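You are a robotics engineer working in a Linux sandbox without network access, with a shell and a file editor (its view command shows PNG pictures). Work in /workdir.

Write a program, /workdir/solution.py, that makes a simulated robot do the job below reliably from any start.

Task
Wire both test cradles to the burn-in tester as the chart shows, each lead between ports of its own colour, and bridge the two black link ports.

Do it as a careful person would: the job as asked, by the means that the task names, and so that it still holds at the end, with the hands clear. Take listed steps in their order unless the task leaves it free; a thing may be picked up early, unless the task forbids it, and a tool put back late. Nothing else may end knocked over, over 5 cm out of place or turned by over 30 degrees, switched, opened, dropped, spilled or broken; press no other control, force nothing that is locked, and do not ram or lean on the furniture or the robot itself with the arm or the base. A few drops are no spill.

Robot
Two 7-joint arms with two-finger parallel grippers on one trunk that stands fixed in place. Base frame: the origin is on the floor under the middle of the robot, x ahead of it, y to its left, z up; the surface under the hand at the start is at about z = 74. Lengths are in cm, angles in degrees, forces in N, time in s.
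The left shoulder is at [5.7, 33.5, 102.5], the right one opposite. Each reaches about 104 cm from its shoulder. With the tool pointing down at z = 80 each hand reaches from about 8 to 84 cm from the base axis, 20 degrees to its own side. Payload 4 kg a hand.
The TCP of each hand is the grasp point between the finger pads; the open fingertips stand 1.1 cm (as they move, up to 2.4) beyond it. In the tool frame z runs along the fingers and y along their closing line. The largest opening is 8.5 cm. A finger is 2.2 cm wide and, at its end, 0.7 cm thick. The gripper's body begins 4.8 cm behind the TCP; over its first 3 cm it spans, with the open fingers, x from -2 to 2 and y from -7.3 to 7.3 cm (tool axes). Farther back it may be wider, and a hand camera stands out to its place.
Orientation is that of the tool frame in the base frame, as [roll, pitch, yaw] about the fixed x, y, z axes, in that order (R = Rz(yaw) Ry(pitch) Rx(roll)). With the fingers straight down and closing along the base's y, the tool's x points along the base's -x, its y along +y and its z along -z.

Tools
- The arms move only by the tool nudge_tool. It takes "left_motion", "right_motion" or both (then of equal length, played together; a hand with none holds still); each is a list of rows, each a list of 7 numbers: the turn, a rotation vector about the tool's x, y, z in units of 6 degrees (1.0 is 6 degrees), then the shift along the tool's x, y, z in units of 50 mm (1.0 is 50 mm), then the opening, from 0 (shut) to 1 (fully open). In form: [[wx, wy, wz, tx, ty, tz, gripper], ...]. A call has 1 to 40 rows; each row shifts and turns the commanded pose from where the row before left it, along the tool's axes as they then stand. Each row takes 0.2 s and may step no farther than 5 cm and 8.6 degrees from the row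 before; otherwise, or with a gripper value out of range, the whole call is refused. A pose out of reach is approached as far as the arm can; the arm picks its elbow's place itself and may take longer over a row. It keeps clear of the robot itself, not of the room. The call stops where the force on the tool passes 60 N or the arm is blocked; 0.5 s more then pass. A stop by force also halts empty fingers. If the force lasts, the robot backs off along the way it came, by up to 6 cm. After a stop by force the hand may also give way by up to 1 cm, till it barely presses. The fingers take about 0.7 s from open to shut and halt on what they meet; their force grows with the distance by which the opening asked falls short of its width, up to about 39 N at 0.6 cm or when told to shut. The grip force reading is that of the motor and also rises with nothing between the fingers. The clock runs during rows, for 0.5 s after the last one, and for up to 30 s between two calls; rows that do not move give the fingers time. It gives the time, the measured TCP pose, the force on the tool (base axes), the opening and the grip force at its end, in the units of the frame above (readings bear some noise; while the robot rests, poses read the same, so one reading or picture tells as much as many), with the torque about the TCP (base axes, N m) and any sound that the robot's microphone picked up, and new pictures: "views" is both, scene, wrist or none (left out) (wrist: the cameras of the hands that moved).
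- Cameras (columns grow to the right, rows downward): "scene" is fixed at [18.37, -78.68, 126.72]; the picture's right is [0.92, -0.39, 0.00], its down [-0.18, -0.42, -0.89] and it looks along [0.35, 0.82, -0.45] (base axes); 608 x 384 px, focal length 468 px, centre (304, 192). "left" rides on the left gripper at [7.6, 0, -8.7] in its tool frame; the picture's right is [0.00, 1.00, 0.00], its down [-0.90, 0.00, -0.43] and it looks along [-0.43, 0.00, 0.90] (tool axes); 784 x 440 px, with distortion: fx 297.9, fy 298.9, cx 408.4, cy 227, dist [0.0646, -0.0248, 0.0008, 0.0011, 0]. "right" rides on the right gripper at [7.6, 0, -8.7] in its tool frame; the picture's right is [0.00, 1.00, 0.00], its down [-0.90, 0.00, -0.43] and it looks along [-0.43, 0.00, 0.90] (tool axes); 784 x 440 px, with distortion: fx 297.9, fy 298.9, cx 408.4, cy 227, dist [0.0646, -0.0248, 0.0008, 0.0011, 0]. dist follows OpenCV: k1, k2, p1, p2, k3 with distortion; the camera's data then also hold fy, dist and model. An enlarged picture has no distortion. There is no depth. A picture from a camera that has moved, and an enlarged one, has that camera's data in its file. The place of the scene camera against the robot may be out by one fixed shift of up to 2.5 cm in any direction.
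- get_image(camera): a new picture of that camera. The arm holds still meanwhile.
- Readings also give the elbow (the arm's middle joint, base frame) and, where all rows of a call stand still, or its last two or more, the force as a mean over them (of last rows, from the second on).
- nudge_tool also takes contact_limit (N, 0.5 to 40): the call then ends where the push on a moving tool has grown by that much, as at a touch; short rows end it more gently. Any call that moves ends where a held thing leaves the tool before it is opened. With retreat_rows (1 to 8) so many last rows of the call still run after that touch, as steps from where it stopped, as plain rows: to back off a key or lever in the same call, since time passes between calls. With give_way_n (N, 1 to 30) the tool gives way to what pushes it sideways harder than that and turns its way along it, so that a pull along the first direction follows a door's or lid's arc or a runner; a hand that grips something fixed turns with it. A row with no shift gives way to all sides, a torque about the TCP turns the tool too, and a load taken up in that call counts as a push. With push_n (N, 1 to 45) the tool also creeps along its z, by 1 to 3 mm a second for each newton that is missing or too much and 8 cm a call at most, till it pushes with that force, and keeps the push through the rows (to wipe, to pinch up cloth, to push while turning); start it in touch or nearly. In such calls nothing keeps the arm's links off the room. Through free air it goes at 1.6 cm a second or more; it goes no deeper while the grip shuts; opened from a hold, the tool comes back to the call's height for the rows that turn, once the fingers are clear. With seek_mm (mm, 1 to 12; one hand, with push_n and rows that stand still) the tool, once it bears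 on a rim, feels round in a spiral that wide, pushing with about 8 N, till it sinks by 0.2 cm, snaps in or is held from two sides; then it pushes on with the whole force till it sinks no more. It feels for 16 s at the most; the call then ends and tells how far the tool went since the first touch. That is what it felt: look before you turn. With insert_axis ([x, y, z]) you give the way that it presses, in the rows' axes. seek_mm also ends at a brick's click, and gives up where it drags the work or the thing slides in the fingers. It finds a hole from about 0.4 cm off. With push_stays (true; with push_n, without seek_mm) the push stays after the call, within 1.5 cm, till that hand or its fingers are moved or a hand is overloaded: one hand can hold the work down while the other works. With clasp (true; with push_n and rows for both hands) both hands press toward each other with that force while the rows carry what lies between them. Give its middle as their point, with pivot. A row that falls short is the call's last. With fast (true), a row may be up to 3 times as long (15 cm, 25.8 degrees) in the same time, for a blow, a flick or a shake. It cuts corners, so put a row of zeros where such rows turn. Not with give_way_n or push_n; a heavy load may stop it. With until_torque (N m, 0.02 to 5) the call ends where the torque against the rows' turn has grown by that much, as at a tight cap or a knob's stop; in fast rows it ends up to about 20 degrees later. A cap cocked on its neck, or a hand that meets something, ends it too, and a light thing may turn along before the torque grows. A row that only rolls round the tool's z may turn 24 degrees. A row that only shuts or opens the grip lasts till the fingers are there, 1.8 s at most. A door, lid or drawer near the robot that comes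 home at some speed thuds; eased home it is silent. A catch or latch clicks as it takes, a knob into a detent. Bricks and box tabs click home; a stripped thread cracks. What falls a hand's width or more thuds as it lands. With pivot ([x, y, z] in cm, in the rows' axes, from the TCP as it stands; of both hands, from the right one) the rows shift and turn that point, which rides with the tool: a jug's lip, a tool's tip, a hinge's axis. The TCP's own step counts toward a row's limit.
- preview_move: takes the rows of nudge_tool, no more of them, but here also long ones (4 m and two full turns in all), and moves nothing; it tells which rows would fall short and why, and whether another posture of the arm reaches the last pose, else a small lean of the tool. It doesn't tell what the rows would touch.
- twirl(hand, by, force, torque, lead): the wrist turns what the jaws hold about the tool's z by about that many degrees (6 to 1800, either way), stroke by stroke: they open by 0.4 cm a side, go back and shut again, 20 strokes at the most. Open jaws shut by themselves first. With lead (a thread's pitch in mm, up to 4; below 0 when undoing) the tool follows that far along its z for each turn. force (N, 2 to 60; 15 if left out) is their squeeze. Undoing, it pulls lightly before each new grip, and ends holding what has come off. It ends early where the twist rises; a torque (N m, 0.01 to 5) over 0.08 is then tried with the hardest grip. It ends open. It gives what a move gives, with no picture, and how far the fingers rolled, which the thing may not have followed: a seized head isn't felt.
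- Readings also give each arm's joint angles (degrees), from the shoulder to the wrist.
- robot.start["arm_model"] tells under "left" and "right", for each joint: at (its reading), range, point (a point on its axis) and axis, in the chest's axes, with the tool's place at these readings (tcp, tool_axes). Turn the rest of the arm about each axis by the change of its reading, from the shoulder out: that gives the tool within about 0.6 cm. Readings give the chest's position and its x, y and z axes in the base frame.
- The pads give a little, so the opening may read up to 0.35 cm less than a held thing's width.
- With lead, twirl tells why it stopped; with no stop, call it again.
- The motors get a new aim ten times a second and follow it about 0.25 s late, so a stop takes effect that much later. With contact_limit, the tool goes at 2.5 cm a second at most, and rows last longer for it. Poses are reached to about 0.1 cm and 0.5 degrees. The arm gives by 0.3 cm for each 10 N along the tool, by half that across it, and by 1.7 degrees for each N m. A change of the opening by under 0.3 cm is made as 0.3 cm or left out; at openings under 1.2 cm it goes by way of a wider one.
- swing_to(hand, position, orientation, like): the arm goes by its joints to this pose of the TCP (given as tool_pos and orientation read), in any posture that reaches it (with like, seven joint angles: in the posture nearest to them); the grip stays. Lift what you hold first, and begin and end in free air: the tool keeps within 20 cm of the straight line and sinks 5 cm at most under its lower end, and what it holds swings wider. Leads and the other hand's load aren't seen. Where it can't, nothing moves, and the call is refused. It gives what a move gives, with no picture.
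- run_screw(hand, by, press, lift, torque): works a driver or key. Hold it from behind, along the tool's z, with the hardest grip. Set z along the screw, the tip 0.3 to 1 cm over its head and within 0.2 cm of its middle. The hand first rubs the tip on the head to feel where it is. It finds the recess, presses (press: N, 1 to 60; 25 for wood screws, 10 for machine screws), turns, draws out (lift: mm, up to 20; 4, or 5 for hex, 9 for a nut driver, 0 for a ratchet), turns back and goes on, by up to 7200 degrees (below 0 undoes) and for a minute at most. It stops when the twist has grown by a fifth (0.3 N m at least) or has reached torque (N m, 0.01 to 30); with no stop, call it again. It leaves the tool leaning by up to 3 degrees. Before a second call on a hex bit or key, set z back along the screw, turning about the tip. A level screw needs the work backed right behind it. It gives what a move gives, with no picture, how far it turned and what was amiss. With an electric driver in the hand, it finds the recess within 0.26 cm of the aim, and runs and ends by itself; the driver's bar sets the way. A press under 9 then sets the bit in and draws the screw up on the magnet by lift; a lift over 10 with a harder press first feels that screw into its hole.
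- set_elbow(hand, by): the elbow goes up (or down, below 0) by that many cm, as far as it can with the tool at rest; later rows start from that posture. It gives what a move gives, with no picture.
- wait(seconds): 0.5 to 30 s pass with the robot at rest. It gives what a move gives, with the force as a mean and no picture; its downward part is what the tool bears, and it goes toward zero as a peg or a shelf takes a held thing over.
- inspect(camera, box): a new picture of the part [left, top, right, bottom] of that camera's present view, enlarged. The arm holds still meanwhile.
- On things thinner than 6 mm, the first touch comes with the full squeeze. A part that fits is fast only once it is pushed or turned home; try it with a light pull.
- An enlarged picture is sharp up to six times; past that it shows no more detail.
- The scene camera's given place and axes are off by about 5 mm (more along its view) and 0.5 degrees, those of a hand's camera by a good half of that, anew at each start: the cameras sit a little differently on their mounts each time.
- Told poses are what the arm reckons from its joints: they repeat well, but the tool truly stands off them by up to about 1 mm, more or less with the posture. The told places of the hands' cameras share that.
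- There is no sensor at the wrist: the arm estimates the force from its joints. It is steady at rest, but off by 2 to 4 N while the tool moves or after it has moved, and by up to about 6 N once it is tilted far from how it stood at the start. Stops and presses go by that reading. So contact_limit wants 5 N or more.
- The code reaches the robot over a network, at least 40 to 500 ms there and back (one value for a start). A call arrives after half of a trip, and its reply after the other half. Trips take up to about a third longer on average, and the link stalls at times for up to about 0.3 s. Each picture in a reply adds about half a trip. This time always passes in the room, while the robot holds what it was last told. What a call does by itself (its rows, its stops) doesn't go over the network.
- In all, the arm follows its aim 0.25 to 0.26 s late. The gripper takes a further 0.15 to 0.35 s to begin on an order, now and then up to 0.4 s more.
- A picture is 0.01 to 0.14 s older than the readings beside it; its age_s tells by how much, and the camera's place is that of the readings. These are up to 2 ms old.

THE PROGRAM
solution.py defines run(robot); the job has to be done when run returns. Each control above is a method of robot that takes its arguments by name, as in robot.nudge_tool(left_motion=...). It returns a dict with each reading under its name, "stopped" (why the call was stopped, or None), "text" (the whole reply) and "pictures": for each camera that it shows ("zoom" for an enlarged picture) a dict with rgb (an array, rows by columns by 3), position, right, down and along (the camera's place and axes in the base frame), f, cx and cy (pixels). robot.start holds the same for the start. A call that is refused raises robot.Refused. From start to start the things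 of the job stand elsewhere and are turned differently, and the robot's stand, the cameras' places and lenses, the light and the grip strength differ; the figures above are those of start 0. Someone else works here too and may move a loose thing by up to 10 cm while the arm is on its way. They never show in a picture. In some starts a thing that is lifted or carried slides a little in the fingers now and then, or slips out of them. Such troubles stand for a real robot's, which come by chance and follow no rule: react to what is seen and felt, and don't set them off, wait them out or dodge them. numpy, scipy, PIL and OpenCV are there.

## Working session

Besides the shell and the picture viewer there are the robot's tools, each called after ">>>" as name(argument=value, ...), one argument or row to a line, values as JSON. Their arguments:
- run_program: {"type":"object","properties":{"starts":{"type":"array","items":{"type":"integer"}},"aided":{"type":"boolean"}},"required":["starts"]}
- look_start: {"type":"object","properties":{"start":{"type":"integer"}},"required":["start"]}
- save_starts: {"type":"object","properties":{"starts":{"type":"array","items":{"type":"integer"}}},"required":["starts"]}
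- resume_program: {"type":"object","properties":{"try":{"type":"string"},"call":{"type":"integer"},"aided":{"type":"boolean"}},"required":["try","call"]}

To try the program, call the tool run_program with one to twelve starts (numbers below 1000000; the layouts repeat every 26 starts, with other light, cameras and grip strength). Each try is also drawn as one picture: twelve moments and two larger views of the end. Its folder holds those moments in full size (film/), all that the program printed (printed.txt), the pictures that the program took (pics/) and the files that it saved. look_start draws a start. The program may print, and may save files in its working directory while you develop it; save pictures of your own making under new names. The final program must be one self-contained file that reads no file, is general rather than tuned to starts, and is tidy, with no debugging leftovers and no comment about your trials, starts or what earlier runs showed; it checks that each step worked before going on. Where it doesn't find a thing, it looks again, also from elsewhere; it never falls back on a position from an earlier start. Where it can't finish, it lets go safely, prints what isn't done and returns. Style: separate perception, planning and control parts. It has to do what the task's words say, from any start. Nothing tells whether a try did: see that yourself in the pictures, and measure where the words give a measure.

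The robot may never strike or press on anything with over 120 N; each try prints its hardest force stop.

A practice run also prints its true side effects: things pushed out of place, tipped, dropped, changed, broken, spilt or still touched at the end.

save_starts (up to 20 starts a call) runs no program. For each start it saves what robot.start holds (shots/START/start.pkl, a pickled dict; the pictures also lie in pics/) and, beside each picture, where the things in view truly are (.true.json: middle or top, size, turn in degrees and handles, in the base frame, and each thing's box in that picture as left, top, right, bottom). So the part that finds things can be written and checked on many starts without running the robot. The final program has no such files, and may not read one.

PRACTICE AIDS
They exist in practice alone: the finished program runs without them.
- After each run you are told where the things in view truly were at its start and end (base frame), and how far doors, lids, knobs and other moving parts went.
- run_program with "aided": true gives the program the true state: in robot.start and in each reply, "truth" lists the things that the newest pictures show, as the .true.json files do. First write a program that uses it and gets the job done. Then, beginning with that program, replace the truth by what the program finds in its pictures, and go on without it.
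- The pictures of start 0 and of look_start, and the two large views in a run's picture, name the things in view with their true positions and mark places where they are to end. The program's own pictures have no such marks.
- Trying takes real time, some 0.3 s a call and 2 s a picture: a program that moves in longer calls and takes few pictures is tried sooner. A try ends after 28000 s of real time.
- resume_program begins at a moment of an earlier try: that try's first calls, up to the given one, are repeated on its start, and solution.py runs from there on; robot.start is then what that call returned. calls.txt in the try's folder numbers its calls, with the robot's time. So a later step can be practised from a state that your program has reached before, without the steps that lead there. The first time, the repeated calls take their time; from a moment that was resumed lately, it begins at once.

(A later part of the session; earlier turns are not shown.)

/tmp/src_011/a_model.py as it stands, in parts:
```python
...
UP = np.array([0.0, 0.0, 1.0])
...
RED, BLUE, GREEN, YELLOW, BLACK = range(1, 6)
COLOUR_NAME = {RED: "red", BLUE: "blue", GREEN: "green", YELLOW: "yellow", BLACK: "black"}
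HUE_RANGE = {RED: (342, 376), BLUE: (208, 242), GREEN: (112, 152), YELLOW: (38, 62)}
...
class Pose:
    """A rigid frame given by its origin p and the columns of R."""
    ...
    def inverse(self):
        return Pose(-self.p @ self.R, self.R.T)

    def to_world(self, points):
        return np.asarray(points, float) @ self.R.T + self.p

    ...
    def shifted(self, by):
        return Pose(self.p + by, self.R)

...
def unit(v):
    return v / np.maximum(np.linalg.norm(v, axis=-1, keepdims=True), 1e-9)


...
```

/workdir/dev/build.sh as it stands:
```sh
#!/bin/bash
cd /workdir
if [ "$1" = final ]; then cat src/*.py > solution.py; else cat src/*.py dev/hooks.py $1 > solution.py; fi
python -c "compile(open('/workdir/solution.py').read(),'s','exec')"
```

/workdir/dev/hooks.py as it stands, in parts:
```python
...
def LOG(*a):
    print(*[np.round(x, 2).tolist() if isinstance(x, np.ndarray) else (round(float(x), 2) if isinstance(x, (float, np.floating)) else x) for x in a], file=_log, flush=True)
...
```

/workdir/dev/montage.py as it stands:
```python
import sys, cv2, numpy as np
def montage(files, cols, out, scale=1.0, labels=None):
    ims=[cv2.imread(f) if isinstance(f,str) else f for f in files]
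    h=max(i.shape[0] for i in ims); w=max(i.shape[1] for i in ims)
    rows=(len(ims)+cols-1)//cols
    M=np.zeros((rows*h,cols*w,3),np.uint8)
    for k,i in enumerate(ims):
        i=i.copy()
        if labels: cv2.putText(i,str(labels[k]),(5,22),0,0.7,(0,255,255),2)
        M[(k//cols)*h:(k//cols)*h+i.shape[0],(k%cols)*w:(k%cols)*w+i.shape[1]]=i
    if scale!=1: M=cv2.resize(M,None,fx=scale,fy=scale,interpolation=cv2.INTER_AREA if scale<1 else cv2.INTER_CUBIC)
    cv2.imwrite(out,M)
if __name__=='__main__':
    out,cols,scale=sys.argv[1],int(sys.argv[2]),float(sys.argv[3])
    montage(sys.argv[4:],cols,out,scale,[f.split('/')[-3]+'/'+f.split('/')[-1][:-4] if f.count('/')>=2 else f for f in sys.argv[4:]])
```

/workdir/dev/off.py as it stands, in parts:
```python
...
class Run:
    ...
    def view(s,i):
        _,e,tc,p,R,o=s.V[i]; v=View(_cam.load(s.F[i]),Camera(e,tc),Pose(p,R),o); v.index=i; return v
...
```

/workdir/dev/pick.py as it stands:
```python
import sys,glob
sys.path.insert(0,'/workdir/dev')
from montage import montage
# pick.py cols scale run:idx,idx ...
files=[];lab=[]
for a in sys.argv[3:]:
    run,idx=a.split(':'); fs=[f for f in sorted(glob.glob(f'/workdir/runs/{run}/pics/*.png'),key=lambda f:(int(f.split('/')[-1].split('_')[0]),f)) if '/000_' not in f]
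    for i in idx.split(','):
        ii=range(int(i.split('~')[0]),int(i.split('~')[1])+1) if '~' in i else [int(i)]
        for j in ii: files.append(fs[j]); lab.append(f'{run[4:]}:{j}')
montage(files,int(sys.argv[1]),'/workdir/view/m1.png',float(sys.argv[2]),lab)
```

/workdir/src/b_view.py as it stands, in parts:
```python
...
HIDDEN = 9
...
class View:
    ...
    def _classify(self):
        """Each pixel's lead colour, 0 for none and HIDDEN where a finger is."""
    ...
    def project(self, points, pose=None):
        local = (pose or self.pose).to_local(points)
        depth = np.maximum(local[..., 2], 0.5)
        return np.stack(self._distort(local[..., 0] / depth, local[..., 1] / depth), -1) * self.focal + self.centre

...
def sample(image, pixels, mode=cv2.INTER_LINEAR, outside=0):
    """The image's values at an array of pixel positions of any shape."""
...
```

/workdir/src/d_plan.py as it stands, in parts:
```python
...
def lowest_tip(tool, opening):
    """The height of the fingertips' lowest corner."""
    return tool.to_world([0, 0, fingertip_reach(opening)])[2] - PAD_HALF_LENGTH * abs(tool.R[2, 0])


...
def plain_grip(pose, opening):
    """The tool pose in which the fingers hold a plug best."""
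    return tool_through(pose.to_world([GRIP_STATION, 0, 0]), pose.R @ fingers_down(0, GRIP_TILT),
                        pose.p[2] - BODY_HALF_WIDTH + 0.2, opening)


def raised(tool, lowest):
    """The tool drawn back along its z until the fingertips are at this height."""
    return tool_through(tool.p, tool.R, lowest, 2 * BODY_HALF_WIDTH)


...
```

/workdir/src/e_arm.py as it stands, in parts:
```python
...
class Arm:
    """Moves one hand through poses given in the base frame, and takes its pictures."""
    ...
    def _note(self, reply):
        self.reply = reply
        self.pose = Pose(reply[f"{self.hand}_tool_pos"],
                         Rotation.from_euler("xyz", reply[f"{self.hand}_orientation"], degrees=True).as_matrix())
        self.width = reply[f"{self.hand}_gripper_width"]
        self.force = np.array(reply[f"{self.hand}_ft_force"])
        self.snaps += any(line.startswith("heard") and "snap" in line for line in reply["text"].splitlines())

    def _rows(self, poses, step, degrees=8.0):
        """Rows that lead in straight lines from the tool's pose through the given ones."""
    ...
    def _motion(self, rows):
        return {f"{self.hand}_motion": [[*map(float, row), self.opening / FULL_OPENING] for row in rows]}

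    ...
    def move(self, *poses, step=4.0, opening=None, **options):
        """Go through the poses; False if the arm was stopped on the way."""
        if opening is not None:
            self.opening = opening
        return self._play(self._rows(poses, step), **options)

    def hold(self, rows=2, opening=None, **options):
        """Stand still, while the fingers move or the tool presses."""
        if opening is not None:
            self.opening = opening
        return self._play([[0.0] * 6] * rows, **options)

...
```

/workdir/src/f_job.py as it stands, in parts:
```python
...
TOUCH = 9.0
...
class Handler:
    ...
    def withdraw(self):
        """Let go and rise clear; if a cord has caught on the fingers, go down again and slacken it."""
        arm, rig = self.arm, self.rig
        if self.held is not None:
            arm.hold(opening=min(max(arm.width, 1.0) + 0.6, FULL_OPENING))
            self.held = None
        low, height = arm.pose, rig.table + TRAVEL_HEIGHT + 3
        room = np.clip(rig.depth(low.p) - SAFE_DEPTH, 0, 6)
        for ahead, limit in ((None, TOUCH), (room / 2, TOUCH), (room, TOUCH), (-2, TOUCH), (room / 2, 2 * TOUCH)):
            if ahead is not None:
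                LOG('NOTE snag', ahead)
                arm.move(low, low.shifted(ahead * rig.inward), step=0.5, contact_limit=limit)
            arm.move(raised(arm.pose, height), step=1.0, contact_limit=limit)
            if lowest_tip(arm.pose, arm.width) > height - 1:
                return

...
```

View /workdir/view/m1.png

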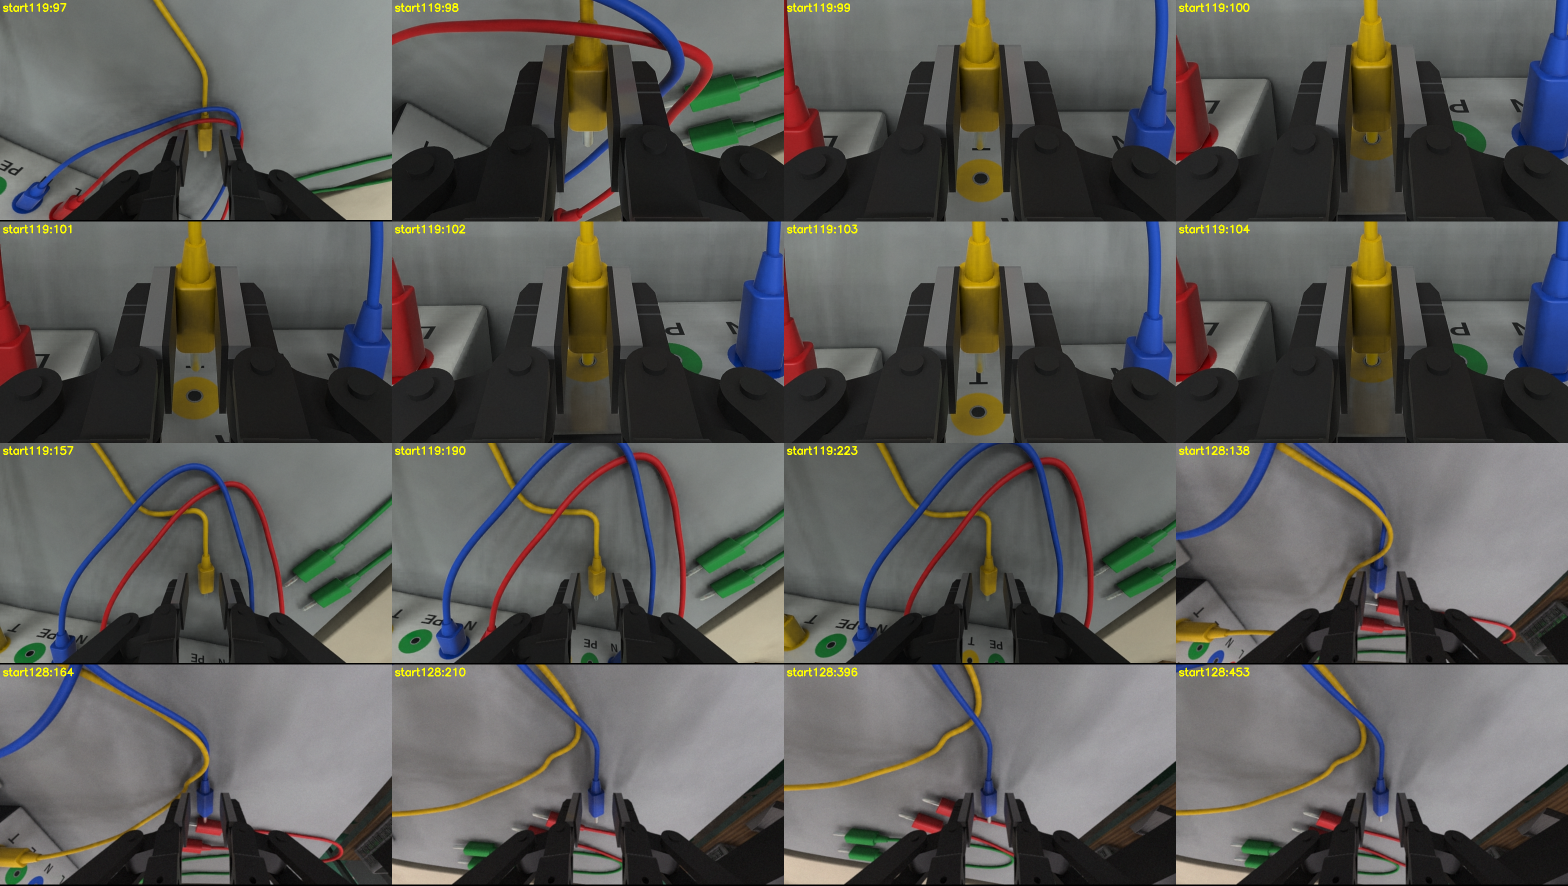

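```bash
cd /workdir/runs; show(){ sed -n "/^SCENE $2 /,/^SCENE/p" 013_start$1/log.txt | sed -n '/^STEP/,$p' | grep -A60 -m1 "^  hole\|^  HOME" | grep -v "w 8.[45]" | sed 's/   mv . t [0-9.]* //; s/contact_limit/cl/; s/j7 [-0-9.]*//' | cut -c1-170; }; echo; echo 127:111; show 127 111; echo 126:163; show 126 163
```

```text
127:111
  hole [382.96, 348.94]
2 {'cl': 9.0} [64.85, 35.34, 80.25] [179.9, 9.5, 179.9] F [-1.4, 2.0, -1.3] w 1.28  []
5 {'cl': 9.0} [65.76, 35.45, 80.32] [-179.8, 9.6, -179.9] F [-4.2, 2.5, -2.4] w 1.28  []
  gap -0.39 [-4.2, 2.5, -2.4]
9 {'cl': 34} [66.84, 35.43, 80.17] [-180.0, 7.7, 179.9] F [-31.5, 2.4, 4.6] w 1.28  []
  HOME 1 0.2 False [-31.5, 2.4, 4.6]
3 {} [66.79, 35.44, 80.12] [-179.9, 9.2, 180.0] F [-3.9, 2.6, -4.8] w 1.28  []
  relaxed 120 0.19 0.7 [-3.9, 2.6, -4.8]
NOTE regrip
2 {} [66.8, 35.44, 80.15] [-180.0, 9.0, -179.9] F [-0.7, 3.0, -1.9] w 1.89  []
1 {'cl': 9.0} [66.6, 35.56, 80.49] [-180.0, 10.8, 179.6] F [0.1, 2.1, -3.1] w 1.89  []
2 {} [66.62, 35.46, 80.52] [-179.9, 10.8, 179.5] F [-0.9, 1.3, -1.6] w 1.28  []
9 {'cl': 40} [67.59, 35.45, 80.29] [-179.9, 8.5, 179.4] F [-26.7, 0.5, 5.0] w 1.28  []
  HOME 1 -0.17 False [-26.7, 0.5, 5.0]
3 {} [67.56, 35.45, 80.26] [-179.8, 9.6, 179.5] F [-6.4, 0.5, -2.1] w 1.28  []
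  relaxed 121 -0.19 0.74 [-6.4, 0.5, -2.1]
NOTE regrip
2 {} [67.56, 35.46, 80.27] [-179.7, 9.4, 179.5] F [-1.3, 2.2, -1.8] w 1.89  []
3 {'cl': 9.0} [66.84, 35.66, 80.51] [179.8, 11.5, -179.9] F [-0.4, 2.9, -2.0] w 1.89  []
2 {} [66.85, 35.46, 80.54] [-180.0, 11.5, 179.9] F [-1.1, -1.5, -1.9] w 1.28  []
10 {'cl': 40} [67.94, 35.45, 80.34] [179.9, 9.1, 180.0] F [-30.1, 0.7, 3.4] w 1.28  []
  HOME 1 -0.25 False [-30.1, 0.7, 3.4]
3 {} [67.9, 35.46, 80.31] [-180.0, 10.4, 180.0] F [-2.7, 1.4, -2.8] w 1.28  []
  relaxed 122 -0.27 0.34 [-2.7, 1.4, -2.8]
5 {} [67.84, 35.46, 80.29] [-179.9, 11.9, -180.0] F [12.0, 0.2, -3.0] w 1.28  []
NOTE pull 0.06 12.0
6 {'cl': 40} [67.9, 35.45, 80.37] [180.0, 10.0, -180.0] F [-24.1, 1.1, 3.1] w 1.28  []
  HOME 1 -0.25 False [-24.1, 1.1, 3.1]
3 {} [67.86, 35.45, 80.32] [180.0, 11.2, -179.9] F [-1.4, -0.2, -2.6] w 1.28  []
  relaxed 123 -0.26 0.3 [-1.4, -0.2, -2.6]
2 {} [67.85, 35.64, 80.38] [179.8, 11.4, -179.9] F [-1.7, 1.1, -2.2] w 1.91  []
11 {'cl': 9.0} [65.87, 35.66, 90.69] [179.8, 11.6, -179.9] F [-0.1, 2.1, -2.6] w 1.91  []
SCENE 124 cpu 2.66 wall 59290 blu(59.3,2.2,1.1|-4 q0.95) blu(58.3,-1.7,1.1|-2 q0.94) blu(62.8,10.0,0.9|-61 q0.93) gre(55.6,41.3,0.8|0 q0.95) gre(54.0,37.3,0.9|-4 q0.63) y
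126:163
  hole [385.74, 305.01]
3 {'cl': 9.0} [60.17, 9.98, 81.07] [-179.7, 1.1, -179.9] F [0.6, 1.0, 1.4] w 1.32  []
5 {'cl': 9.0} [61.22, 9.92, 81.18] [179.8, 1.0, -180.0] F [-1.7, 1.4, 1.4] w 1.32  []
  gap -0.57 [-1.7, 1.4, 1.4]
8 {'cl': 34} [62.32, 9.96, 80.8] [179.4, -0.8, 179.8] F [-21.2, 3.5, 1.4] w 1.28  []
  HOME 5 0.02 False [-21.2, 3.5, 1.4]
2 {} [62.29, 9.96, 80.76] [179.6, 0.1, 179.9] F [-5.6, 1.3, -0.9] w 1.28  []
  relaxed 172 0.01 0.68 [-5.6, 1.3, -0.9]
NOTE regrip
2 {} [62.28, 9.96, 80.76] [179.6, 0.1, 179.9] F [0.4, 0.8, 2.2] w 1.87  []
3 {'cl': 9.0} [61.97, 9.9, 80.74] [-179.9, 10.9, -179.9] F [-0.8, 1.5, 1.7] w 1.87  []
2 {} [61.92, 9.92, 80.74] [-179.9, 10.8, -179.9] F [-0.7, 1.5, 1.3] w 1.32  []
9 {'cl': 40} [62.83, 9.95, 80.51] [179.5, 8.6, 179.8] F [-26.7, 6.5, 8.3] w 1.32  ['heard: snap']
  HOME 5 -0.13 True [-26.7, 6.5, 8.3]
3 {} [62.8, 9.97, 80.49] [179.9, 9.8, 179.9] F [-5.4, 1.7, 1.0] w 1.32  []
  relaxed 173 -0.16 0.18 [-5.4, 1.7, 1.0]
2 {} [62.79, 9.97, 80.48] [179.9, 9.8, 180.0] F [0.2, 0.5, 1.1] w 1.87  []
11 {'cl': 9.0} [61.56, 9.5, 87.21] [-179.6, 10.2, 179.4] F [-0.3, 0.4, -0.9] w 1.91  ["stopped in row 9 (left hand): the force on the tool changed by as much as was asked
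NOTE snag 0.0
15 {'cl': 9.0} [62.79, 10.19, 80.6] [179.9, 10.2, -180.0] F [2.0, 1.7, 3.0] w 1.87  []
11 {'cl': 9.0} [61.48, 9.89, 87.09] [179.9, 10.0, 179.9] F [1.2, -2.7, -0.5] w 1.91  ["stopped in row 9 (left hand): the force on the tool changed by as much as was asked
NOTE snag 0.0
15 {'cl': 9.0} [62.93, 10.22, 80.64] [179.9, 10.1, -179.5] F [2.6, 1.7, 2.4] w 1.87  []
11 {'cl': 9.0} [61.44, 9.79, 87.13] [179.9, 9.5, 179.9] F [1.9, -1.9, -2.9] w 1.91  ["stopped in row 9 (left hand): the force on the tool changed by as much as was asked;
NOTE snag -2
18 {'cl': 9.0} [60.84, 10.09, 80.74] [-179.9, 10.2, 180.0] F [2.5, 2.4, 1.4] w 1.87  []
10 {'cl': 9.0} [59.22, 9.69, 88.49] [-179.7, 9.7, 179.7] F [0.2, -0.1, 0.1] w 1.91  ["stopped in row 9 (left hand): the force on the tool changed by as much as was asked;
NOTE snag 0.0
19 {'cl': 18.0} [62.81, 10.15, 80.57] [-180.0, 10.2, -179.7] F [1.6, 1.9, 2.9] w 1.87  []
11 {'cl': 18.0} [60.6, 9.52, 89.87] [179.6, 9.2, 179.5] F [-0.1, -5.6, -10.8] w 2.0  []
SCENE 174 cpu 5.91 wall 59741 blu(55.0,-11.5,0.7|-1 q0.91) blu(57.5,14.1,0.6|10 q0.89) blu(55.9,-7.5,0.7|0 q0.87) gre(54.6,32.6,0.5|-6 q0.97) gre(53.9,29.3,0.4|0 q0.93) y
```

```bash
cd /workdir/runs; python - <<'E'
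import glob,re,numpy as np
for d in sorted(glob.glob('01[13]_*')):
    out=[];first=True
    for l in open(d+'/log.txt'):
        if l.startswith('  gap'): first=True
        if l.startswith('  HOME'):
            m=re.match(r'  HOME (\d+) (\S+) (\S+) \[(.*?),',l)
            if m and first: out.append((float(m[2]),m[3]=='True',-float(m[4])))
            first=False
    o=np.array(out)
    if len(o): print(d,len(o),'snap first',int(o[:,1].sum()),'F med %.0f max %.0f'%(np.median(o[:,2]),o[:,2].max()),'gap med %.2f min %.2f'%(np.median(o[:,0]),o[:,0].min()), 'nosnap',[(a,round(c)) for a,b,c in out if not b])
E
grep -h "gripper_force\|grip force" 013_start127/printed.txt | head -3; ls 013_start127
```

```text
011_start105 18 snap first 18 F med 24 max 28 gap med 0.01 min -0.10 nosnap []
011_start106 18 snap first 18 F med 23 max 26 gap med -0.06 min -0.11 nosnap []
011_start107 19 snap first 16 F med 26 max 34 gap med 0.01 min -0.18 nosnap [(0.85, 34), (0.95, 5), (0.0, 27)]
011_start108 18 snap first 18 F med 24 max 28 gap med -0.02 min -0.12 nosnap []
011_start109 18 snap first 18 F med 23 max 25 gap med -0.01 min -0.12 nosnap []
011_start110 18 snap first 16 F med 26 max 34 gap med -0.01 min -0.04 nosnap [(0.23, 34), (0.32, 31)]
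011_start111 18 snap first 17 F med 30 max 33 gap med -0.03 min -0.52 nosnap [(0.67, 30)]
011_start112 18 snap first 18 F med 26 max 29 gap med -0.03 min -0.09 nosnap []
011_start113 18 snap first 18 F med 30 max 33 gap med -0.06 min -0.12 nosnap []
011_start114 21 snap first 18 F med 25 max 30 gap med -0.02 min -0.34 nosnap [(-0.34, 17), (-0.21, 15), (-0.24, 15)]
011_start115 19 snap first 18 F med 26 max 30 gap med -0.01 min -0.11 nosnap [(0.75, 3)]
011_start116 18 snap first 17 F med 25 max 28 gap med 0.00 min -0.11 nosnap [(0.16, 28)]
013_start117 18 snap first 18 F med 24 max 29 gap med -0.06 min -0.13 nosnap []
013_start118 18 snap first 18 F med 24 max 28 gap med -0.03 min -0.12 nosnap []
013_start119 22 snap first 19 F med 28 max 32 gap med 0.05 min -0.03 nosnap [(0.73, 32), (0.76, 5), (0.74, 31)]
013_start120 17 snap first 17 F med 23 max 26 gap med -0.05 min -0.11 nosnap []
013_start121 18 snap first 18 F med 24 max 29 gap med -0.03 min -0.09 nosnap []
013_start122 18 snap first 18 F med 25 max 27 gap med -0.01 min -0.13 nosnap []
013_start123 18 snap first 18 F med 26 max 30 gap med -0.03 min -0.12 nosnap []
013_start124 18 snap first 18 F med 25 max 30 gap med -0.03 min -0.11 nosnap []
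013_start125 18 snap first 17 F med 25 max 28 gap med 0.00 min -0.19 nosnap [(-0.19, 20)]
013_start126 18 snap first 15 F med 24 max 27 gap med -0.02 min -0.24 nosnap [(0.16, 27), (-0.24, 18), (0.02, 21)]
013_start127 18 snap first 16 F med 28 max 34 gap med -0.01 min -0.15 nosnap [(0.2, 32), (0.3, 34)]
013_start128 18 snap first 17 F med 25 max 28 gap med -0.03 min -0.15 nosnap [(-0.15, 1)]
calls.txt
film
film.png
log.txt
pics
plans.pkl
printed.txt
scenes.pkl
solution.py
views.pkl
```

```bash
cd /workdir/runs; grep -n "NOTE snag 0.0" 013_start126/log.txt | tail -1; L=$(grep -n "NOTE snag 0.0" 013_start126/log.txt | tail -1 | cut -d: -f1); sed -n "$L,+22p" 013_start126/log.txt | sed 's/contact_limit/cl/; s/j7 [-0-9.]*//' | cut -c1-330; cd ../dev; python pick.py 4 0.5 013_start126:163,169~183
```

```text
513:NOTE snag 0.0
NOTE snag 0.0
   mv l t 998.9 19 {'cl': 18.0} [62.81, 10.15, 80.57] [-180.0, 10.2, -179.7] F [1.6, 1.9, 2.9] w 1.87  []
   mv l t 1003.7 11 {'cl': 18.0} [60.6, 9.52, 89.87] [179.6, 9.2, 179.5] F [-0.1, -5.6, -10.8] w 2.0  []
   mv l t 1005.4 4 {} [56.38, 15.24, 86.62] [179.3, -11.4, -179.9] F [2.7, -9.2, -6.7] w 8.51  ['stops so far: 1', 'stopped in row 4 (left hand): the arm was blocked; the commanded pose is now the measured one']
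   mv l t 1007.2 7 {} [57.77, 17.04, 83.17] [-170.4, -12.0, -180.0] F [3.7, -10.9, -6.3] w 8.51  ['stops so far: 2, the hardest at 67 N', 'stopped in row 5 (left hand): the force on the tool passed its limit at 67 N (the readings are from after the stop); the commanded pose is now the measured one']
   mv l t 1008.7 7 {} [55.94, 15.21, 85.54] [-171.2, -3.7, -179.6] F [2.2, -9.0, -4.7] w 8.51  ['stops so far: 3, the hardest at 69 N', 'stopped in row 4 (left hand): the force on the tool passed its limit at 69 N (the readings are from after the stop); the commanded pose is now the measured one']
   mv l t 1010.5 6 {} [50.96, 9.47, 88.75] [-174.9, 0.3, -176.1] F [9.0, -5.0, -12.9] w 8.45  ['stops so far: 4, the hardest at 69 N', 'stopped in row 5 (left hand): the force on the tool passed its limit at 65 N (the readings are from after the stop); the commanded pose is now the measured one']
   mv l t 1012.6 6 {} [50.01, -0.53, 90.87] [171.8, 3.7, -177.9] F [4.7, 2.4, -3.0] w 8.45  ['stops so far: 5, the hardest at 69 N', 'stopped in row 6 (left hand): the arm was blocked; the commanded pose is now the measured one']
   mv l t 1014.2 4 {} [58.26, -0.03, 94.29] [-178.4, -5.4, 178.3] F [0.1, 1.3, -0.9] w 8.51  ['stops so far: 5, the hardest at 69 N']
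SCENE 174 cpu 5.91 wall 59741 blu(55.0,-11.5,0.7|-1 q0.91) blu(57.5,14.1,0.6|10 q0.89) blu(55.9,-7.5,0.7|0 q0.87) gre(54.6,32.6,0.5|-6 q0.97) gre(53.9,29.3,0.4|0 q0.93) yel(54.5,-15.1,0.8|-3 q0.85 single)
OUT
  plan cpu 1.46 1148
STEP blue [57.52, 14.07, 74.61] 11 port 1 cost -12.0 2.0 open 2.6 tip 0.16 entry [-0.58, 2.94, 0.0] place [56.95, 17.02, 74.61] tow False rank 0
   mv l t 1022.2 5 {} [56.04, 16.92, 87.37] [180.0, 0.4, -168.8] F [1.7, 1.1, 2.9] w 0.0  ['stops so far: 5, the hardest at 69 N']
   mv l t 1028.2 15 {'cl': 9.0} [56.21, 13.8, 78.17] [179.9, 13.8, -168.8] F [1.9, 1.9, 1.5] w 0.0  ['stops so far: 5, the hardest at 69 N']
   mv l t 1029.7 2 {} [56.19, 13.77, 78.19] [179.9, 13.8, -168.8] F [2.0, 1.4, 0.4] w 2.55  ['stops so far: 5, the hardest at 69 N']
  ready 180 q 1.0 [0.09, 0.07, -0.0] 0.17
   mv l t 1031.3 4 {'cl': 9.0} [56.55, 13.99, 76.72] [179.8, 14.3, -168.8] F [-0.2, 2.0, 2.8] w 2.6  ['stops so far: 5, the hardest at 69 N']
   mv l t 1033.0 2 {} [56.59, 13.91, 76.73] [179.8, 14.3, -168.8] F [0.4, 0.8, 2.5] w 1.28  ['stops so far: 5, the hardest at 69 N']
   mv l t 1037.8 11 {'cl': 12.0} [54.38, 16.56, 83.67] [179.8, 14.3, -168.8] F [2.3, 1.8, 0.0] w 1.28  ['stops so far: 5, the hardest at 69 N']
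  sight 181 q 0.65 [-0.01, -0.09, -0.03] [-0.0, 0.83, 0.12]
   mv l t 1044.3 16 {'cl': 12.0} [59.31, 25.54, 80.28] [-179.7, 11.2, 179.7] F [0.5, 0.8, 2.3] w 1.28  ['stops so far: 5, the hardest at 69 N']
  sight 182 q 0.65 [0.03, -0.01, -0.01] [-0.0, 0.4, -0.0]
```

View /workdir/view/m1.png

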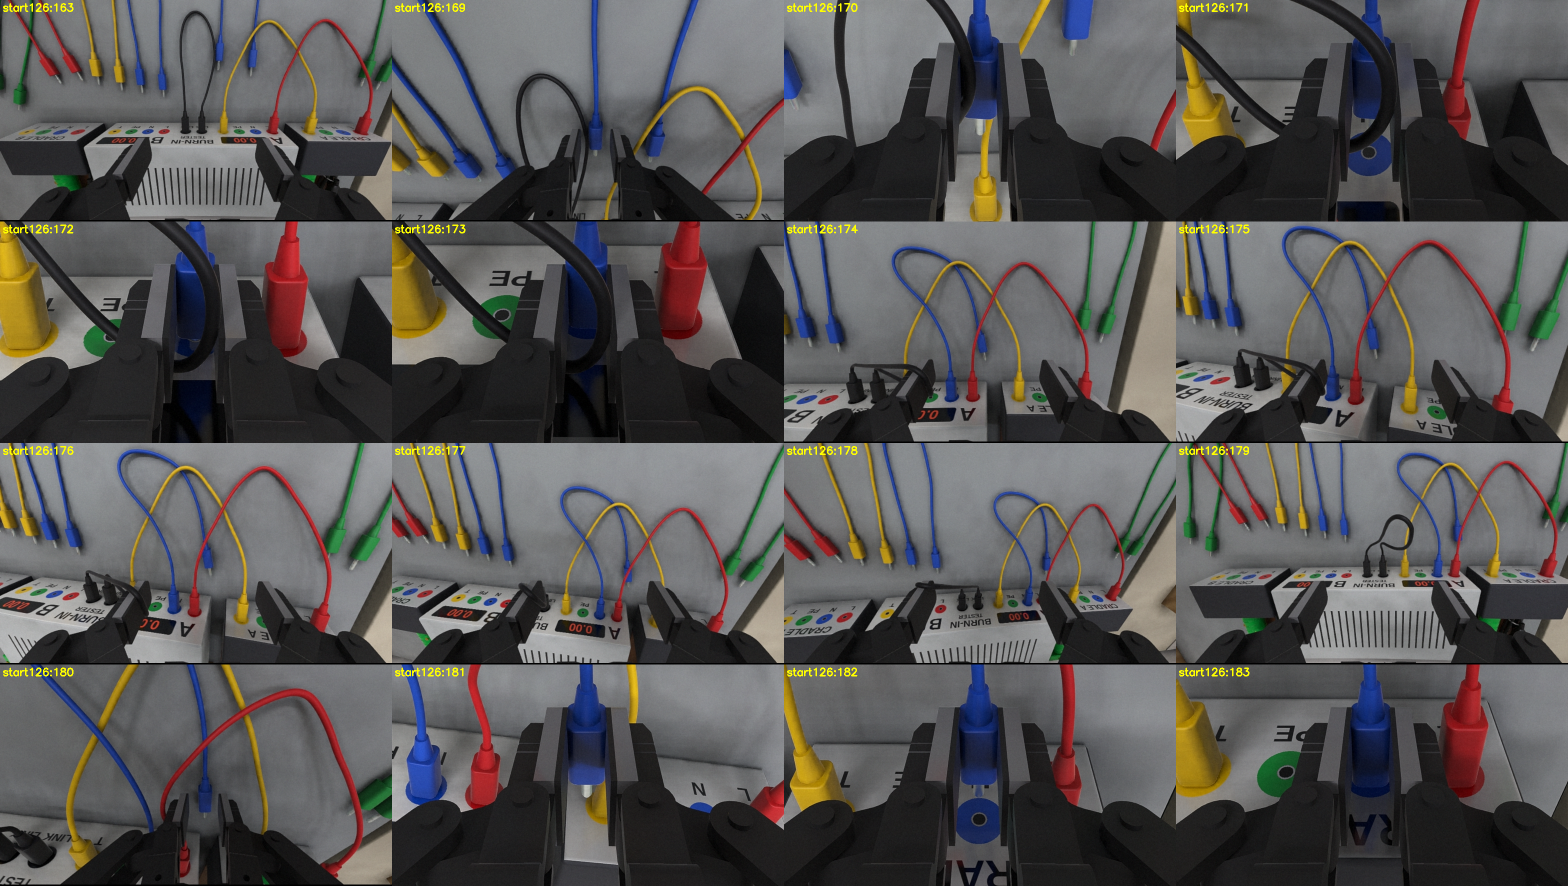

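```bash
cd /workdir/dev; cat > t22.py <<'E'
import os; os.environ['OMP_NUM_THREADS']=os.environ['OPENBLAS_NUM_THREADS']='1'
from off import *
import re,multiprocessing as mp
COL={v:k for k,v in COLOUR_NAME.items()}
def job(n):
    cv2.setNumThreads(1); R=Run(n); out=[]; k=0; step=None
    for l in open(f'/workdir/runs/{n}/log.txt'):
        if l.startswith('STEP'): colour=COL[l.split()[1]]; k=0
        if l.startswith('  sight'):
            i=int(l.split()[1]); v=R.view(i); k+=1
            held=plain_grip(Pose([0,0,0],np.eye(3)),1.3).inverse()
            pts=np.stack(np.meshgrid(np.arange(-1.2,0.61,0.1),np.arange(-0.55,0.56,0.05),[0.65],indexing='ij'),-1)[:,:,0]
            P=(v.tool@held).to_world(pts); px=v.project(P)
            lab=sample(v._classify() if False else v.labels,px,cv2.INTER_NEAREST,HIDDEN)
            hue,sat,val=[sample(c,px) for c in cv2.split(v.hsv)]
            res={}
            for c in COLOUR_NAME:
                if c==colour: continue
                if c==BLACK: m=(sat<0.35)&(val<0.52*v.brightness)
                else: lo,hi=HUE_RANGE[c]; m=((hue-lo)%360<hi-lo)&(sat>0.3)&(sat*val>0.1)
                res[c]=(m.sum(1)>=4).mean()
            c=max(res,key=res.get); out.append((n,i,k,colour,c,res[c],(lab==HIDDEN).mean()))
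    return out
with mp.Pool(2) as P:
    Z=sum(P.map(job,[d.split('/')[-1] for pre in sys.argv[1:] for d in sorted(glob.glob(f'/workdir/runs/{pre}*'))],1),[])
print(len(Z),np.mean([z[-1] for z in Z]))
for z in Z:
    if z[5]>0.25: print(z[0],z[1],z[2],COLOUR_NAME[z[3]],'cord',COLOUR_NAME[z[4]],round(z[5],2))
E
time python t22.py 011 013
```

```text
894 0.10333573940687728
011_start105 155 1 blue cord black 0.32
011_start105 165 1 green cord black 0.63
011_start105 175 1 green cord black 0.63
011_start106 105 1 green cord black 0.58
011_start106 276 1 red cord black 0.53
011_start106 294 1 green cord black 0.58
011_start107 179 1 green cord black 0.47
011_start107 189 1 green cord black 0.47
011_start107 324 2 green cord black 0.26
011_start107 334 1 green cord black 0.58
011_start108 119 1 green cord black 0.63
011_start108 129 1 green cord black 0.47
011_start108 261 1 green cord black 0.68
011_start108 271 1 green cord black 0.58
011_start109 140 1 blue cord black 0.63
011_start109 170 1 green cord black 0.58
011_start109 180 1 green cord black 0.58
011_start110 118 1 blue cord black 0.26
011_start110 138 1 green cord black 0.32
011_start110 148 1 green cord black 0.63
011_start110 287 1 green cord black 0.32
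011_start111 68 1 blue cord black 0.32
011_start111 78 1 blue cord black 0.68
011_start111 141 1 green cord black 0.58
011_start111 151 1 green cord black 0.63
011_start111 254 1 green cord black 0.63
011_start111 285 1 blue cord black 0.32
011_start112 106 1 green cord black 0.47
011_start112 116 1 green cord black 0.68
011_start112 180 1 blue cord black 0.58
011_start112 255 1 green cord black 0.58
011_start113 110 1 green cord black 0.42
011_start113 120 1 green cord black 0.32
011_start113 236 1 green cord black 0.63
011_start114 145 1 blue cord black 0.26
011_start114 155 1 blue cord black 0.68
011_start114 156 2 blue cord black 0.74
011_start114 160 3 blue cord black 1.0
011_start114 164 4 blue cord black 0.63
011_start114 175 1 blue cord black 0.26
011_start114 185 1 green cord black 0.74
011_start114 195 1 green cord black 0.68
011_start114 279 1 green cord black 0.37
011_start114 289 1 green cord black 0.47
011_start115 86 1 green cord black 0.32
011_start115 96 1 green cord black 0.68
011_start115 227 1 blue cord black 0.58
011_start115 228 2 blue cord black 0.47
011_start115 385 1 green cord black 0.63
011_start115 409 1 green cord black 0.84
011_start116 115 1 blue cord black 0.53
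011_start116 131 1 blue cord black 0.74
011_start116 399 1 green cord black 0.42
011_start116 409 1 green cord black 0.68
013_start117 104 1 blue cord black 0.32
013_start117 144 1 green cord black 0.47
013_start117 154 1 green cord black 0.58
013_start118 129 1 green cord black 0.63
013_start118 181 1 blue cord black 0.32
013_start118 191 1 blue cord black 0.42
013_start118 283 1 green cord black 0.26
013_start118 293 1 green cord black 0.68
013_start119 46 1 blue cord black 0.26
013_start119 371 1 green cord black 0.47
013_start119 538 1 green cord black 0.63
013_start119 548 1 green cord black 0.37
013_start120 132 1 green cord black 0.37
013_start120 142 1 green cord black 0.74
013_start120 272 1 green cord black 0.63
013_start121 36 1 blue cord black 0.32
013_start121 46 1 blue cord black 0.53
013_start121 96 1 green cord black 0.58
013_start121 106 1 green cord black 0.32
013_start121 158 1 green cord black 0.32
013_start121 204 1 blue cord black 0.26
013_start122 104 1 blue cord black 0.26
013_start122 114 1 green cord black 0.53
013_start122 124 1 green cord black 0.58
013_start122 192 1 blue cord black 0.26
013_start122 239 1 green cord black 0.42
013_start122 249 1 green cord black 0.58
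013_start123 46 1 blue cord black 0.47
013_start123 96 1 green cord black 0.84
013_start123 106 1 green cord black 0.26
013_start123 218 1 green cord black 0.63
013_start124 60 1 blue cord black 0.37
013_start124 70 1 blue cord black 0.53
013_start124 140 1 green cord black 0.32
013_start124 150 1 green cord black 0.42
013_start124 214 1 blue cord black 0.26
013_start124 224 1 blue cord black 0.58
013_start124 234 1 green cord black 0.63
013_start124 250 1 green cord black 0.58
013_start125 131 1 green cord black 0.42
013_start125 141 1 green cord black 0.58
013_start125 257 1 green cord black 0.47
013_start126 170 1 blue cord black 1.0
013_start126 171 2 blue cord black 1.0
013_start126 181 1 blue cord black 0.53
013_start126 191 1 green cord black 0.42
013_start126 201 1 green cord black 0.42
013_start126 320 1 green cord black 0.32
013_start127 217 1 blue cord black 0.58
013_start127 361 1 green cord black 0.58
013_start127 371 1 green cord black 0.79
013_start127 387 1 green cord black 0.63
013_start127 397 1 green cord black 0.42
013_start128 129 1 blue cord black 0.37
013_start128 338 1 green cord black 0.26
013_start128 348 1 green cord black 0.42
013_start128 484 1 green cord black 0.53
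real	0m18.218s
user	0m32.972s
sys	0m1.132s
```

```bash
cd /workdir/runs/013_start126; head -5 calls.txt | cut -c1-200; grep -n "relaxed 173" -A3 log.txt | cut -c1-150; awk '{print}' calls.txt | grep -n "inspect" | awk -F: '{print}' | sed -n 1,200p | grep -E " 9[3-5][0-9]\.[0-9]" | cut -c1-160; cat ../../dev/x2.py | head -40
```

```text
1 1.8 s nudge_tool
2 4.1 s nudge_tool
3 6.9 s nudge_tool
4 7.0 s get_image
5 9.0 s nudge_tool
501:  relaxed 173 -0.16 0.18 [-5.4, 1.7, 1.0]
502-   mv l t 967.2 2 {} [62.79, 9.97, 80.48] [179.9, 9.8, 180.0] F [0.2, 0.5, 1.1] w 1.87 j7 131.2 []
503-   mv l t 971.0 11 {'contact_limit': 9.0} [61.56, 9.5, 87.21] [-179.6, 10.2, 179.4] F [-0.3, 0.4, -0.9] w 1.91 j7 133.1 ["stopped in row 9 (left h
504-NOTE snag 0.0
531:531 943.1 s inspect
533:533 950.2 s inspect
538:538 957.1 s inspect

def run(robot):
    W=[Worker(robot,h) for h in SIDE]; W[1].park(); w=W[0]; rig=w.look_for_rig(); A=w.arm
    LOG('rig',rig.frame.p)
    for opts in (dict(push_n=8,contact_limit=9),dict(push_n=8,contact_limit=14)):
      for split in (0,1):
        t=tool_through(rig.frame.to_world([-3.0,0,0]),fingers_down(0),rig.table+0.3,0.0)
        A.move(raised(t,rig.table+11),opening=0.0); A.move(t,step=1.0,contact_limit=9)
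        try:
            if split:
                A.hold(rows=6,push_n=8)
                A.move(A.pose.shifted(1.6*rig.inward),step=0.4,**opts)
            else:
                A.move(*[A.pose]*6,A.pose.shifted(1.6*rig.inward),step=0.4,**opts)
        except robot.Refused as e: LOG('REFUSED',e)
        A.move(A.pose.shifted(UP-rig.inward)); A.move(raised(A.pose,rig.table+11))
    w.park()
```

```bash
cd /workdir/runs/013_start126; sed -n 538,548p calls.txt; cd /workdir/dev; cat > x3.py <<'E'

def run(robot):
    A=Arm(robot,'left'); A.opening=1.9
    LOG('start',A.pose.p,A.width)
    top=74+14
    for k in range(3):
        try:
            r=robot.nudge_tool(**A._motion(A._rows([raised(A.pose,top+4)],1.0)),views='none',give_way_n=4,contact_limit=15)
            A._note(r); LOG('GW',r['text'])
        except robot.Refused as e: LOG('REFUSED',e)
        A.hold(rows=3); A.view()
        if lowest_tip(A.pose,A.width)>top+2: break
E
./build.sh dev/x3.py
```

```text
538 957.1 s inspect
539 958.9 s nudge_tool
540 960.1 s nudge_tool
541 961.6 s nudge_tool
542 964.0 s nudge_tool
543 965.2 s nudge_tool
544 965.4 s inspect
545 967.2 s nudge_tool
546 971.0 s nudge_tool
547 974.7 s nudge_tool
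548 978.4 s nudge_tool
```

>>> resume_program(
  try="013_start126",
  call=545,
)

```text
start 126: the program ran to its end; ended at 981 s after 9 calls; force stops 0; side effects: bi lead black is still touched; picture: runs/014_start126/film.png
truly, at the start (base frame, cm): red test lead middle [48.1, 22.2, 74.3]; red test plug middle [59.9, 23.2, 74.6], turned -95.0 degrees; red test plug middle [58.8, 19.3, 74.6], turned -95.0 degrees; blue test lead middle [40.4, 6.9, 74.3]; blue test plug middle [52.1, 8.9, 74.6], turned -89.0 degrees; blue test plug middle [51.4, 4.9, 74.6], turned -89.0 degrees; green test lead middle [47.6, 30.7, 74.3]; green test plug middle [59.3, 32.8, 74.6], turned -89.0 degrees; green test plug middle [58.5, 28.8, 74.6], turned -89.0 degrees; yellow test lead middle [42.2, 13.9, 74.3]; yellow test plug middle [53.9, 16.0, 74.6], turned -89.0 degrees; yellow test plug middle [53.1, 12.0, 74.6], turned -89.0 degrees; red test lead middle [42.7, -28.3, 74.3]; red test plug middle [53.2, -22.8, 74.6], turned -73.0 degrees; red test plug middle [53.8, -26.8, 74.7], turned -73.0 degrees; blue test lead middle [44.4, -9.2, 74.3]
truly, at the end (base frame, cm): red test lead middle [52.8, 20.6, 76.3]; red test plug middle [63.3, 28.5, 78.2], turned -90.0 degrees; red test plug middle [63.3, 13.0, 78.2], turned -90.0 degrees; blue test lead middle [50.5, 8.4, 75.4]; blue test plug middle [57.8, 14.2, 74.7], turned -79.0 degrees; blue test plug middle [63.3, 10.0, 78.2], turned -90.0 degrees; green test lead middle [43.2, 31.4, 74.3]; green test plug middle [54.8, 32.5, 74.6], turned -98.0 degrees; green test plug middle [54.1, 29.2, 74.6], turned -91.0 degrees; yellow test lead middle [52.8, 11.6, 76.3]; yellow test plug middle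 [63.3, 19.5, 78.2], turned -90.0 degrees; yellow test plug middle [63.3, 4.0, 78.2], turned -90.0 degrees; red test lead middle [42.7, -28.3, 74.3]; red test plug middle [53.2, -22.8, 74.6], turned -73.0 degrees; red test plug middle [53.8, -26.8, 74.7], turned -73.0 degrees; blue test lead middle [44.4, -9.2, 74.3]
```

```bash
cd /workdir/runs/014_start126; cut -c1-250 log.txt | grep -v "^right\|chest\|elbow\|joint"; cd ../../dev; python pick.py 3 0.6 014_start126:0~2
```

```text
start [62.79, 9.96, 80.5] 1.87
GW clock: 972.2
left_tool_pos: [60.16, 8.9, 89.46]
left_orientation: [-179.4, 9.3, 178.1]
left_ft_force: [2.3, -1.4, -4.4]
left_wrist_torque: [-0.09, 0.42, -0.17]
left_gripper_width: 1.96
left_gripper_force: 1.4
stopped in row 12 (left hand): the force on the tool changed by as much as was asked; the commanded pose now lies on the row's line, as far along as the tool got
   mv l t 973.4 3 {} [60.16, 8.93, 89.47] [-179.3, 9.4, 178.2] F [2.0, -2.0, -4.3] w 1.96 j7 134.6 []
GW clock: 975.4
left_tool_pos: [59.2, 8.3, 90.16]
left_orientation: [-179.6, 8.1, 177.5]
left_ft_force: [1.4, -1.2, -7.7]
left_wrist_torque: [-0.27, 0.19, -0.19]
left_gripper_width: 1.96
left_gripper_force: 1.2
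stopped in row 4 (left hand): the force on the tool changed by as much as was asked; the commanded pose now lies on the row's line, as far along as the tool got
   mv l t 976.6 3 {} [59.19, 8.32, 90.17] [-179.6, 8.1, 177.5] F [1.3, -1.5, -7.5] w 1.96 j7 135.1 []
GW clock: 979.5
left_tool_pos: [58.06, 6.54, 92.79]
left_orientation: [179.2, 5.0, 176.8]
left_ft_force: [2.6, -1.8, -6.5]
left_wrist_torque: [-0.19, 0.32, -0.08]
left_gripper_width: 1.91
left_gripper_force: 1.6
stopped in row 5 (left hand): the force on the tool changed by as much as was asked; the commanded pose now lies on the row's line, as far along as the tool got
   mv l t 980.7 3 {} [58.06, 6.58, 92.81] [179.2, 5.1, 176.8] F [2.1, -3.2, -6.4] w 1.96 j7 136.1 []
```

View /workdir/view/m1.png

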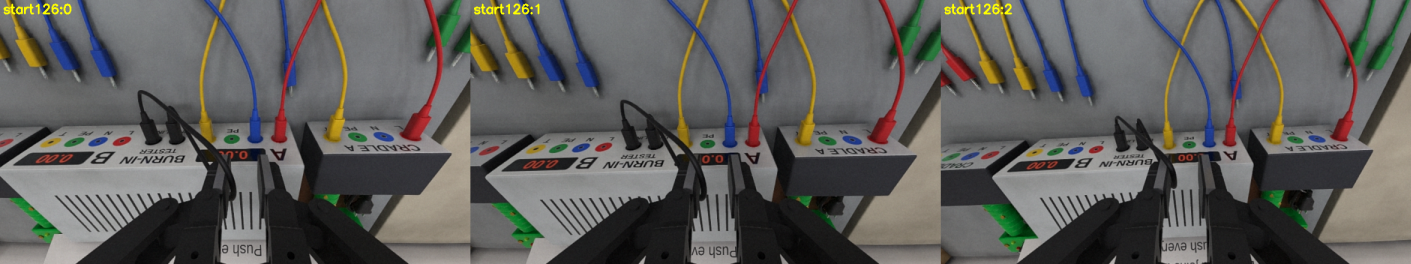

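```bash
cd /workdir/dev; cat > x3.py <<'E'

def run(robot):
    A=Arm(robot,'left'); A.opening=1.9
    top=74+19
    for k in range(8):
        A.move(raised(A.pose,top),step=1.0,contact_limit=TOUCH)
        if lowest_tip(A.pose,A.width)>top-1: break
        slack,low=A.force,A.pose
        A.move(raised(A.pose,top),step=0.5,contact_limit=2*TOUCH) if 0 else A.move(*[A.pose.shifted(1.5*UP)]*3,step=0.5)
        pull=A.force-slack; LOG('pull',pull); A.view()
        A.move(low, low.shifted(6*unit(pull*[1,1,0])-2*UP),step=1.0,contact_limit=TOUCH)
    A.hold(rows=3); A.view()
E
./build.sh dev/x3.py
```

```text
(no output)
```

>>> resume_program(
  try="013_start126",
  call=545,
)

```text
start 126: the program ran to its end; ended at 990 s after 11 calls; force stops 0; side effects: none; picture: runs/015_start126/film.png
truly, at the start (base frame, cm): red test lead middle [48.1, 22.2, 74.3]; red test plug middle [59.9, 23.2, 74.6], turned -95.0 degrees; red test plug middle [58.8, 19.3, 74.6], turned -95.0 degrees; blue test lead middle [40.4, 6.9, 74.3]; blue test plug middle [52.1, 8.9, 74.6], turned -89.0 degrees; blue test plug middle [51.4, 4.9, 74.6], turned -89.0 degrees; green test lead middle [47.6, 30.7, 74.3]; green test plug middle [59.3, 32.8, 74.6], turned -89.0 degrees; green test plug middle [58.5, 28.8, 74.6], turned -89.0 degrees; yellow test lead middle [42.2, 13.9, 74.3]; yellow test plug middle [53.9, 16.0, 74.6], turned -89.0 degrees; yellow test plug middle [53.1, 12.0, 74.6], turned -89.0 degrees; red test lead middle [42.7, -28.3, 74.3]; red test plug middle [53.2, -22.8, 74.6], turned -73.0 degrees; red test plug middle [53.8, -26.8, 74.7], turned -73.0 degrees; blue test lead middle [44.4, -9.2, 74.3]
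truly, at the end (base frame, cm): red test lead middle [52.8, 20.6, 76.3]; red test plug middle [63.3, 28.5, 78.2], turned -90.0 degrees; red test plug middle [63.3, 13.0, 78.2], turned -90.0 degrees; blue test lead middle [50.5, 8.4, 75.4]; blue test plug middle [57.8, 14.2, 74.7], turned -79.0 degrees; blue test plug middle [63.3, 10.0, 78.2], turned -90.0 degrees; green test lead middle [43.2, 31.4, 74.3]; green test plug middle [54.8, 32.5, 74.6], turned -98.0 degrees; green test plug middle [54.1, 29.2, 74.6], turned -91.0 degrees; yellow test lead middle [52.8, 11.6, 76.3]; yellow test plug middle [63.3, 19.5, 78.2], turned -90.0 degrees; yellow test plug middle [63.3, 4.0, 78.2], turned -90.0 degrees; red test lead middle [42.7, -28.3, 74.3]; red test plug middle [53.2, -22.8, 74.6], turned -73.0 degrees; red test plug middle [53.8, -26.8, 74.7], turned -73.0 degrees; blue test lead middle [44.4, -9.2, 74.3]
```

```bash
cd /workdir/runs/015_start126; cut -c1-150 log.txt; cd ../../dev; N=$(ls ../runs/015_start126/pics/*.png | grep -v /000_ | wc -l); python pick.py 4 0.5 015_start126:0~$((N-1))
```

```text
   mv l t 971.0 16 {'contact_limit': 9.0} [61.56, 9.43, 87.32] [-179.6, 10.2, 179.4] F [-0.2, -0.1, -0.9] w 1.91 j7 133.2 ["stopped in row 9 (left han
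   mv l t 972.7 5 {} [61.18, 9.18, 88.31] [-179.7, 9.7, 179.0] F [0.5, -4.3, -10.6] w 2.0 j7 133.9 []
pull [0.7, -4.2, -9.7]
   mv l t 976.5 9 {'contact_limit': 9.0} [63.07, 3.97, 85.9] [-179.6, 10.8, 180.0] F [0.6, 2.3, 2.3] w 1.87 j7 129.8 []
   mv l t 979.4 10 {'contact_limit': 9.0} [61.94, 3.94, 89.89] [-179.9, 10.3, 179.8] F [1.2, 1.5, -1.0] w 1.87 j7 131.0 ["stopped in row 6 (left hand)
   mv l t 981.0 5 {} [61.67, 3.86, 90.63] [179.7, 9.5, 179.4] F [-1.9, -0.3, -10.3] w 1.91 j7 131.9 []
pull [-3.1, -1.8, -9.3]
   mv l t 984.8 8 {'contact_limit': 9.0} [57.1, 0.97, 88.54] [-179.3, 11.1, -179.7] F [3.1, 1.6, 2.5] w 1.87 j7 122.5 []
   mv l t 988.3 8 {'contact_limit': 9.0} [55.64, 1.1, 95.63] [-179.3, 11.1, -179.7] F [1.1, 1.2, -1.4] w 1.87 j7 124.9 []
   mv l t 989.5 3 {} [55.65, 1.09, 95.59] [-179.3, 11.1, -179.7] F [1.4, 1.0, -1.3] w 1.87 j7 124.9 []
```

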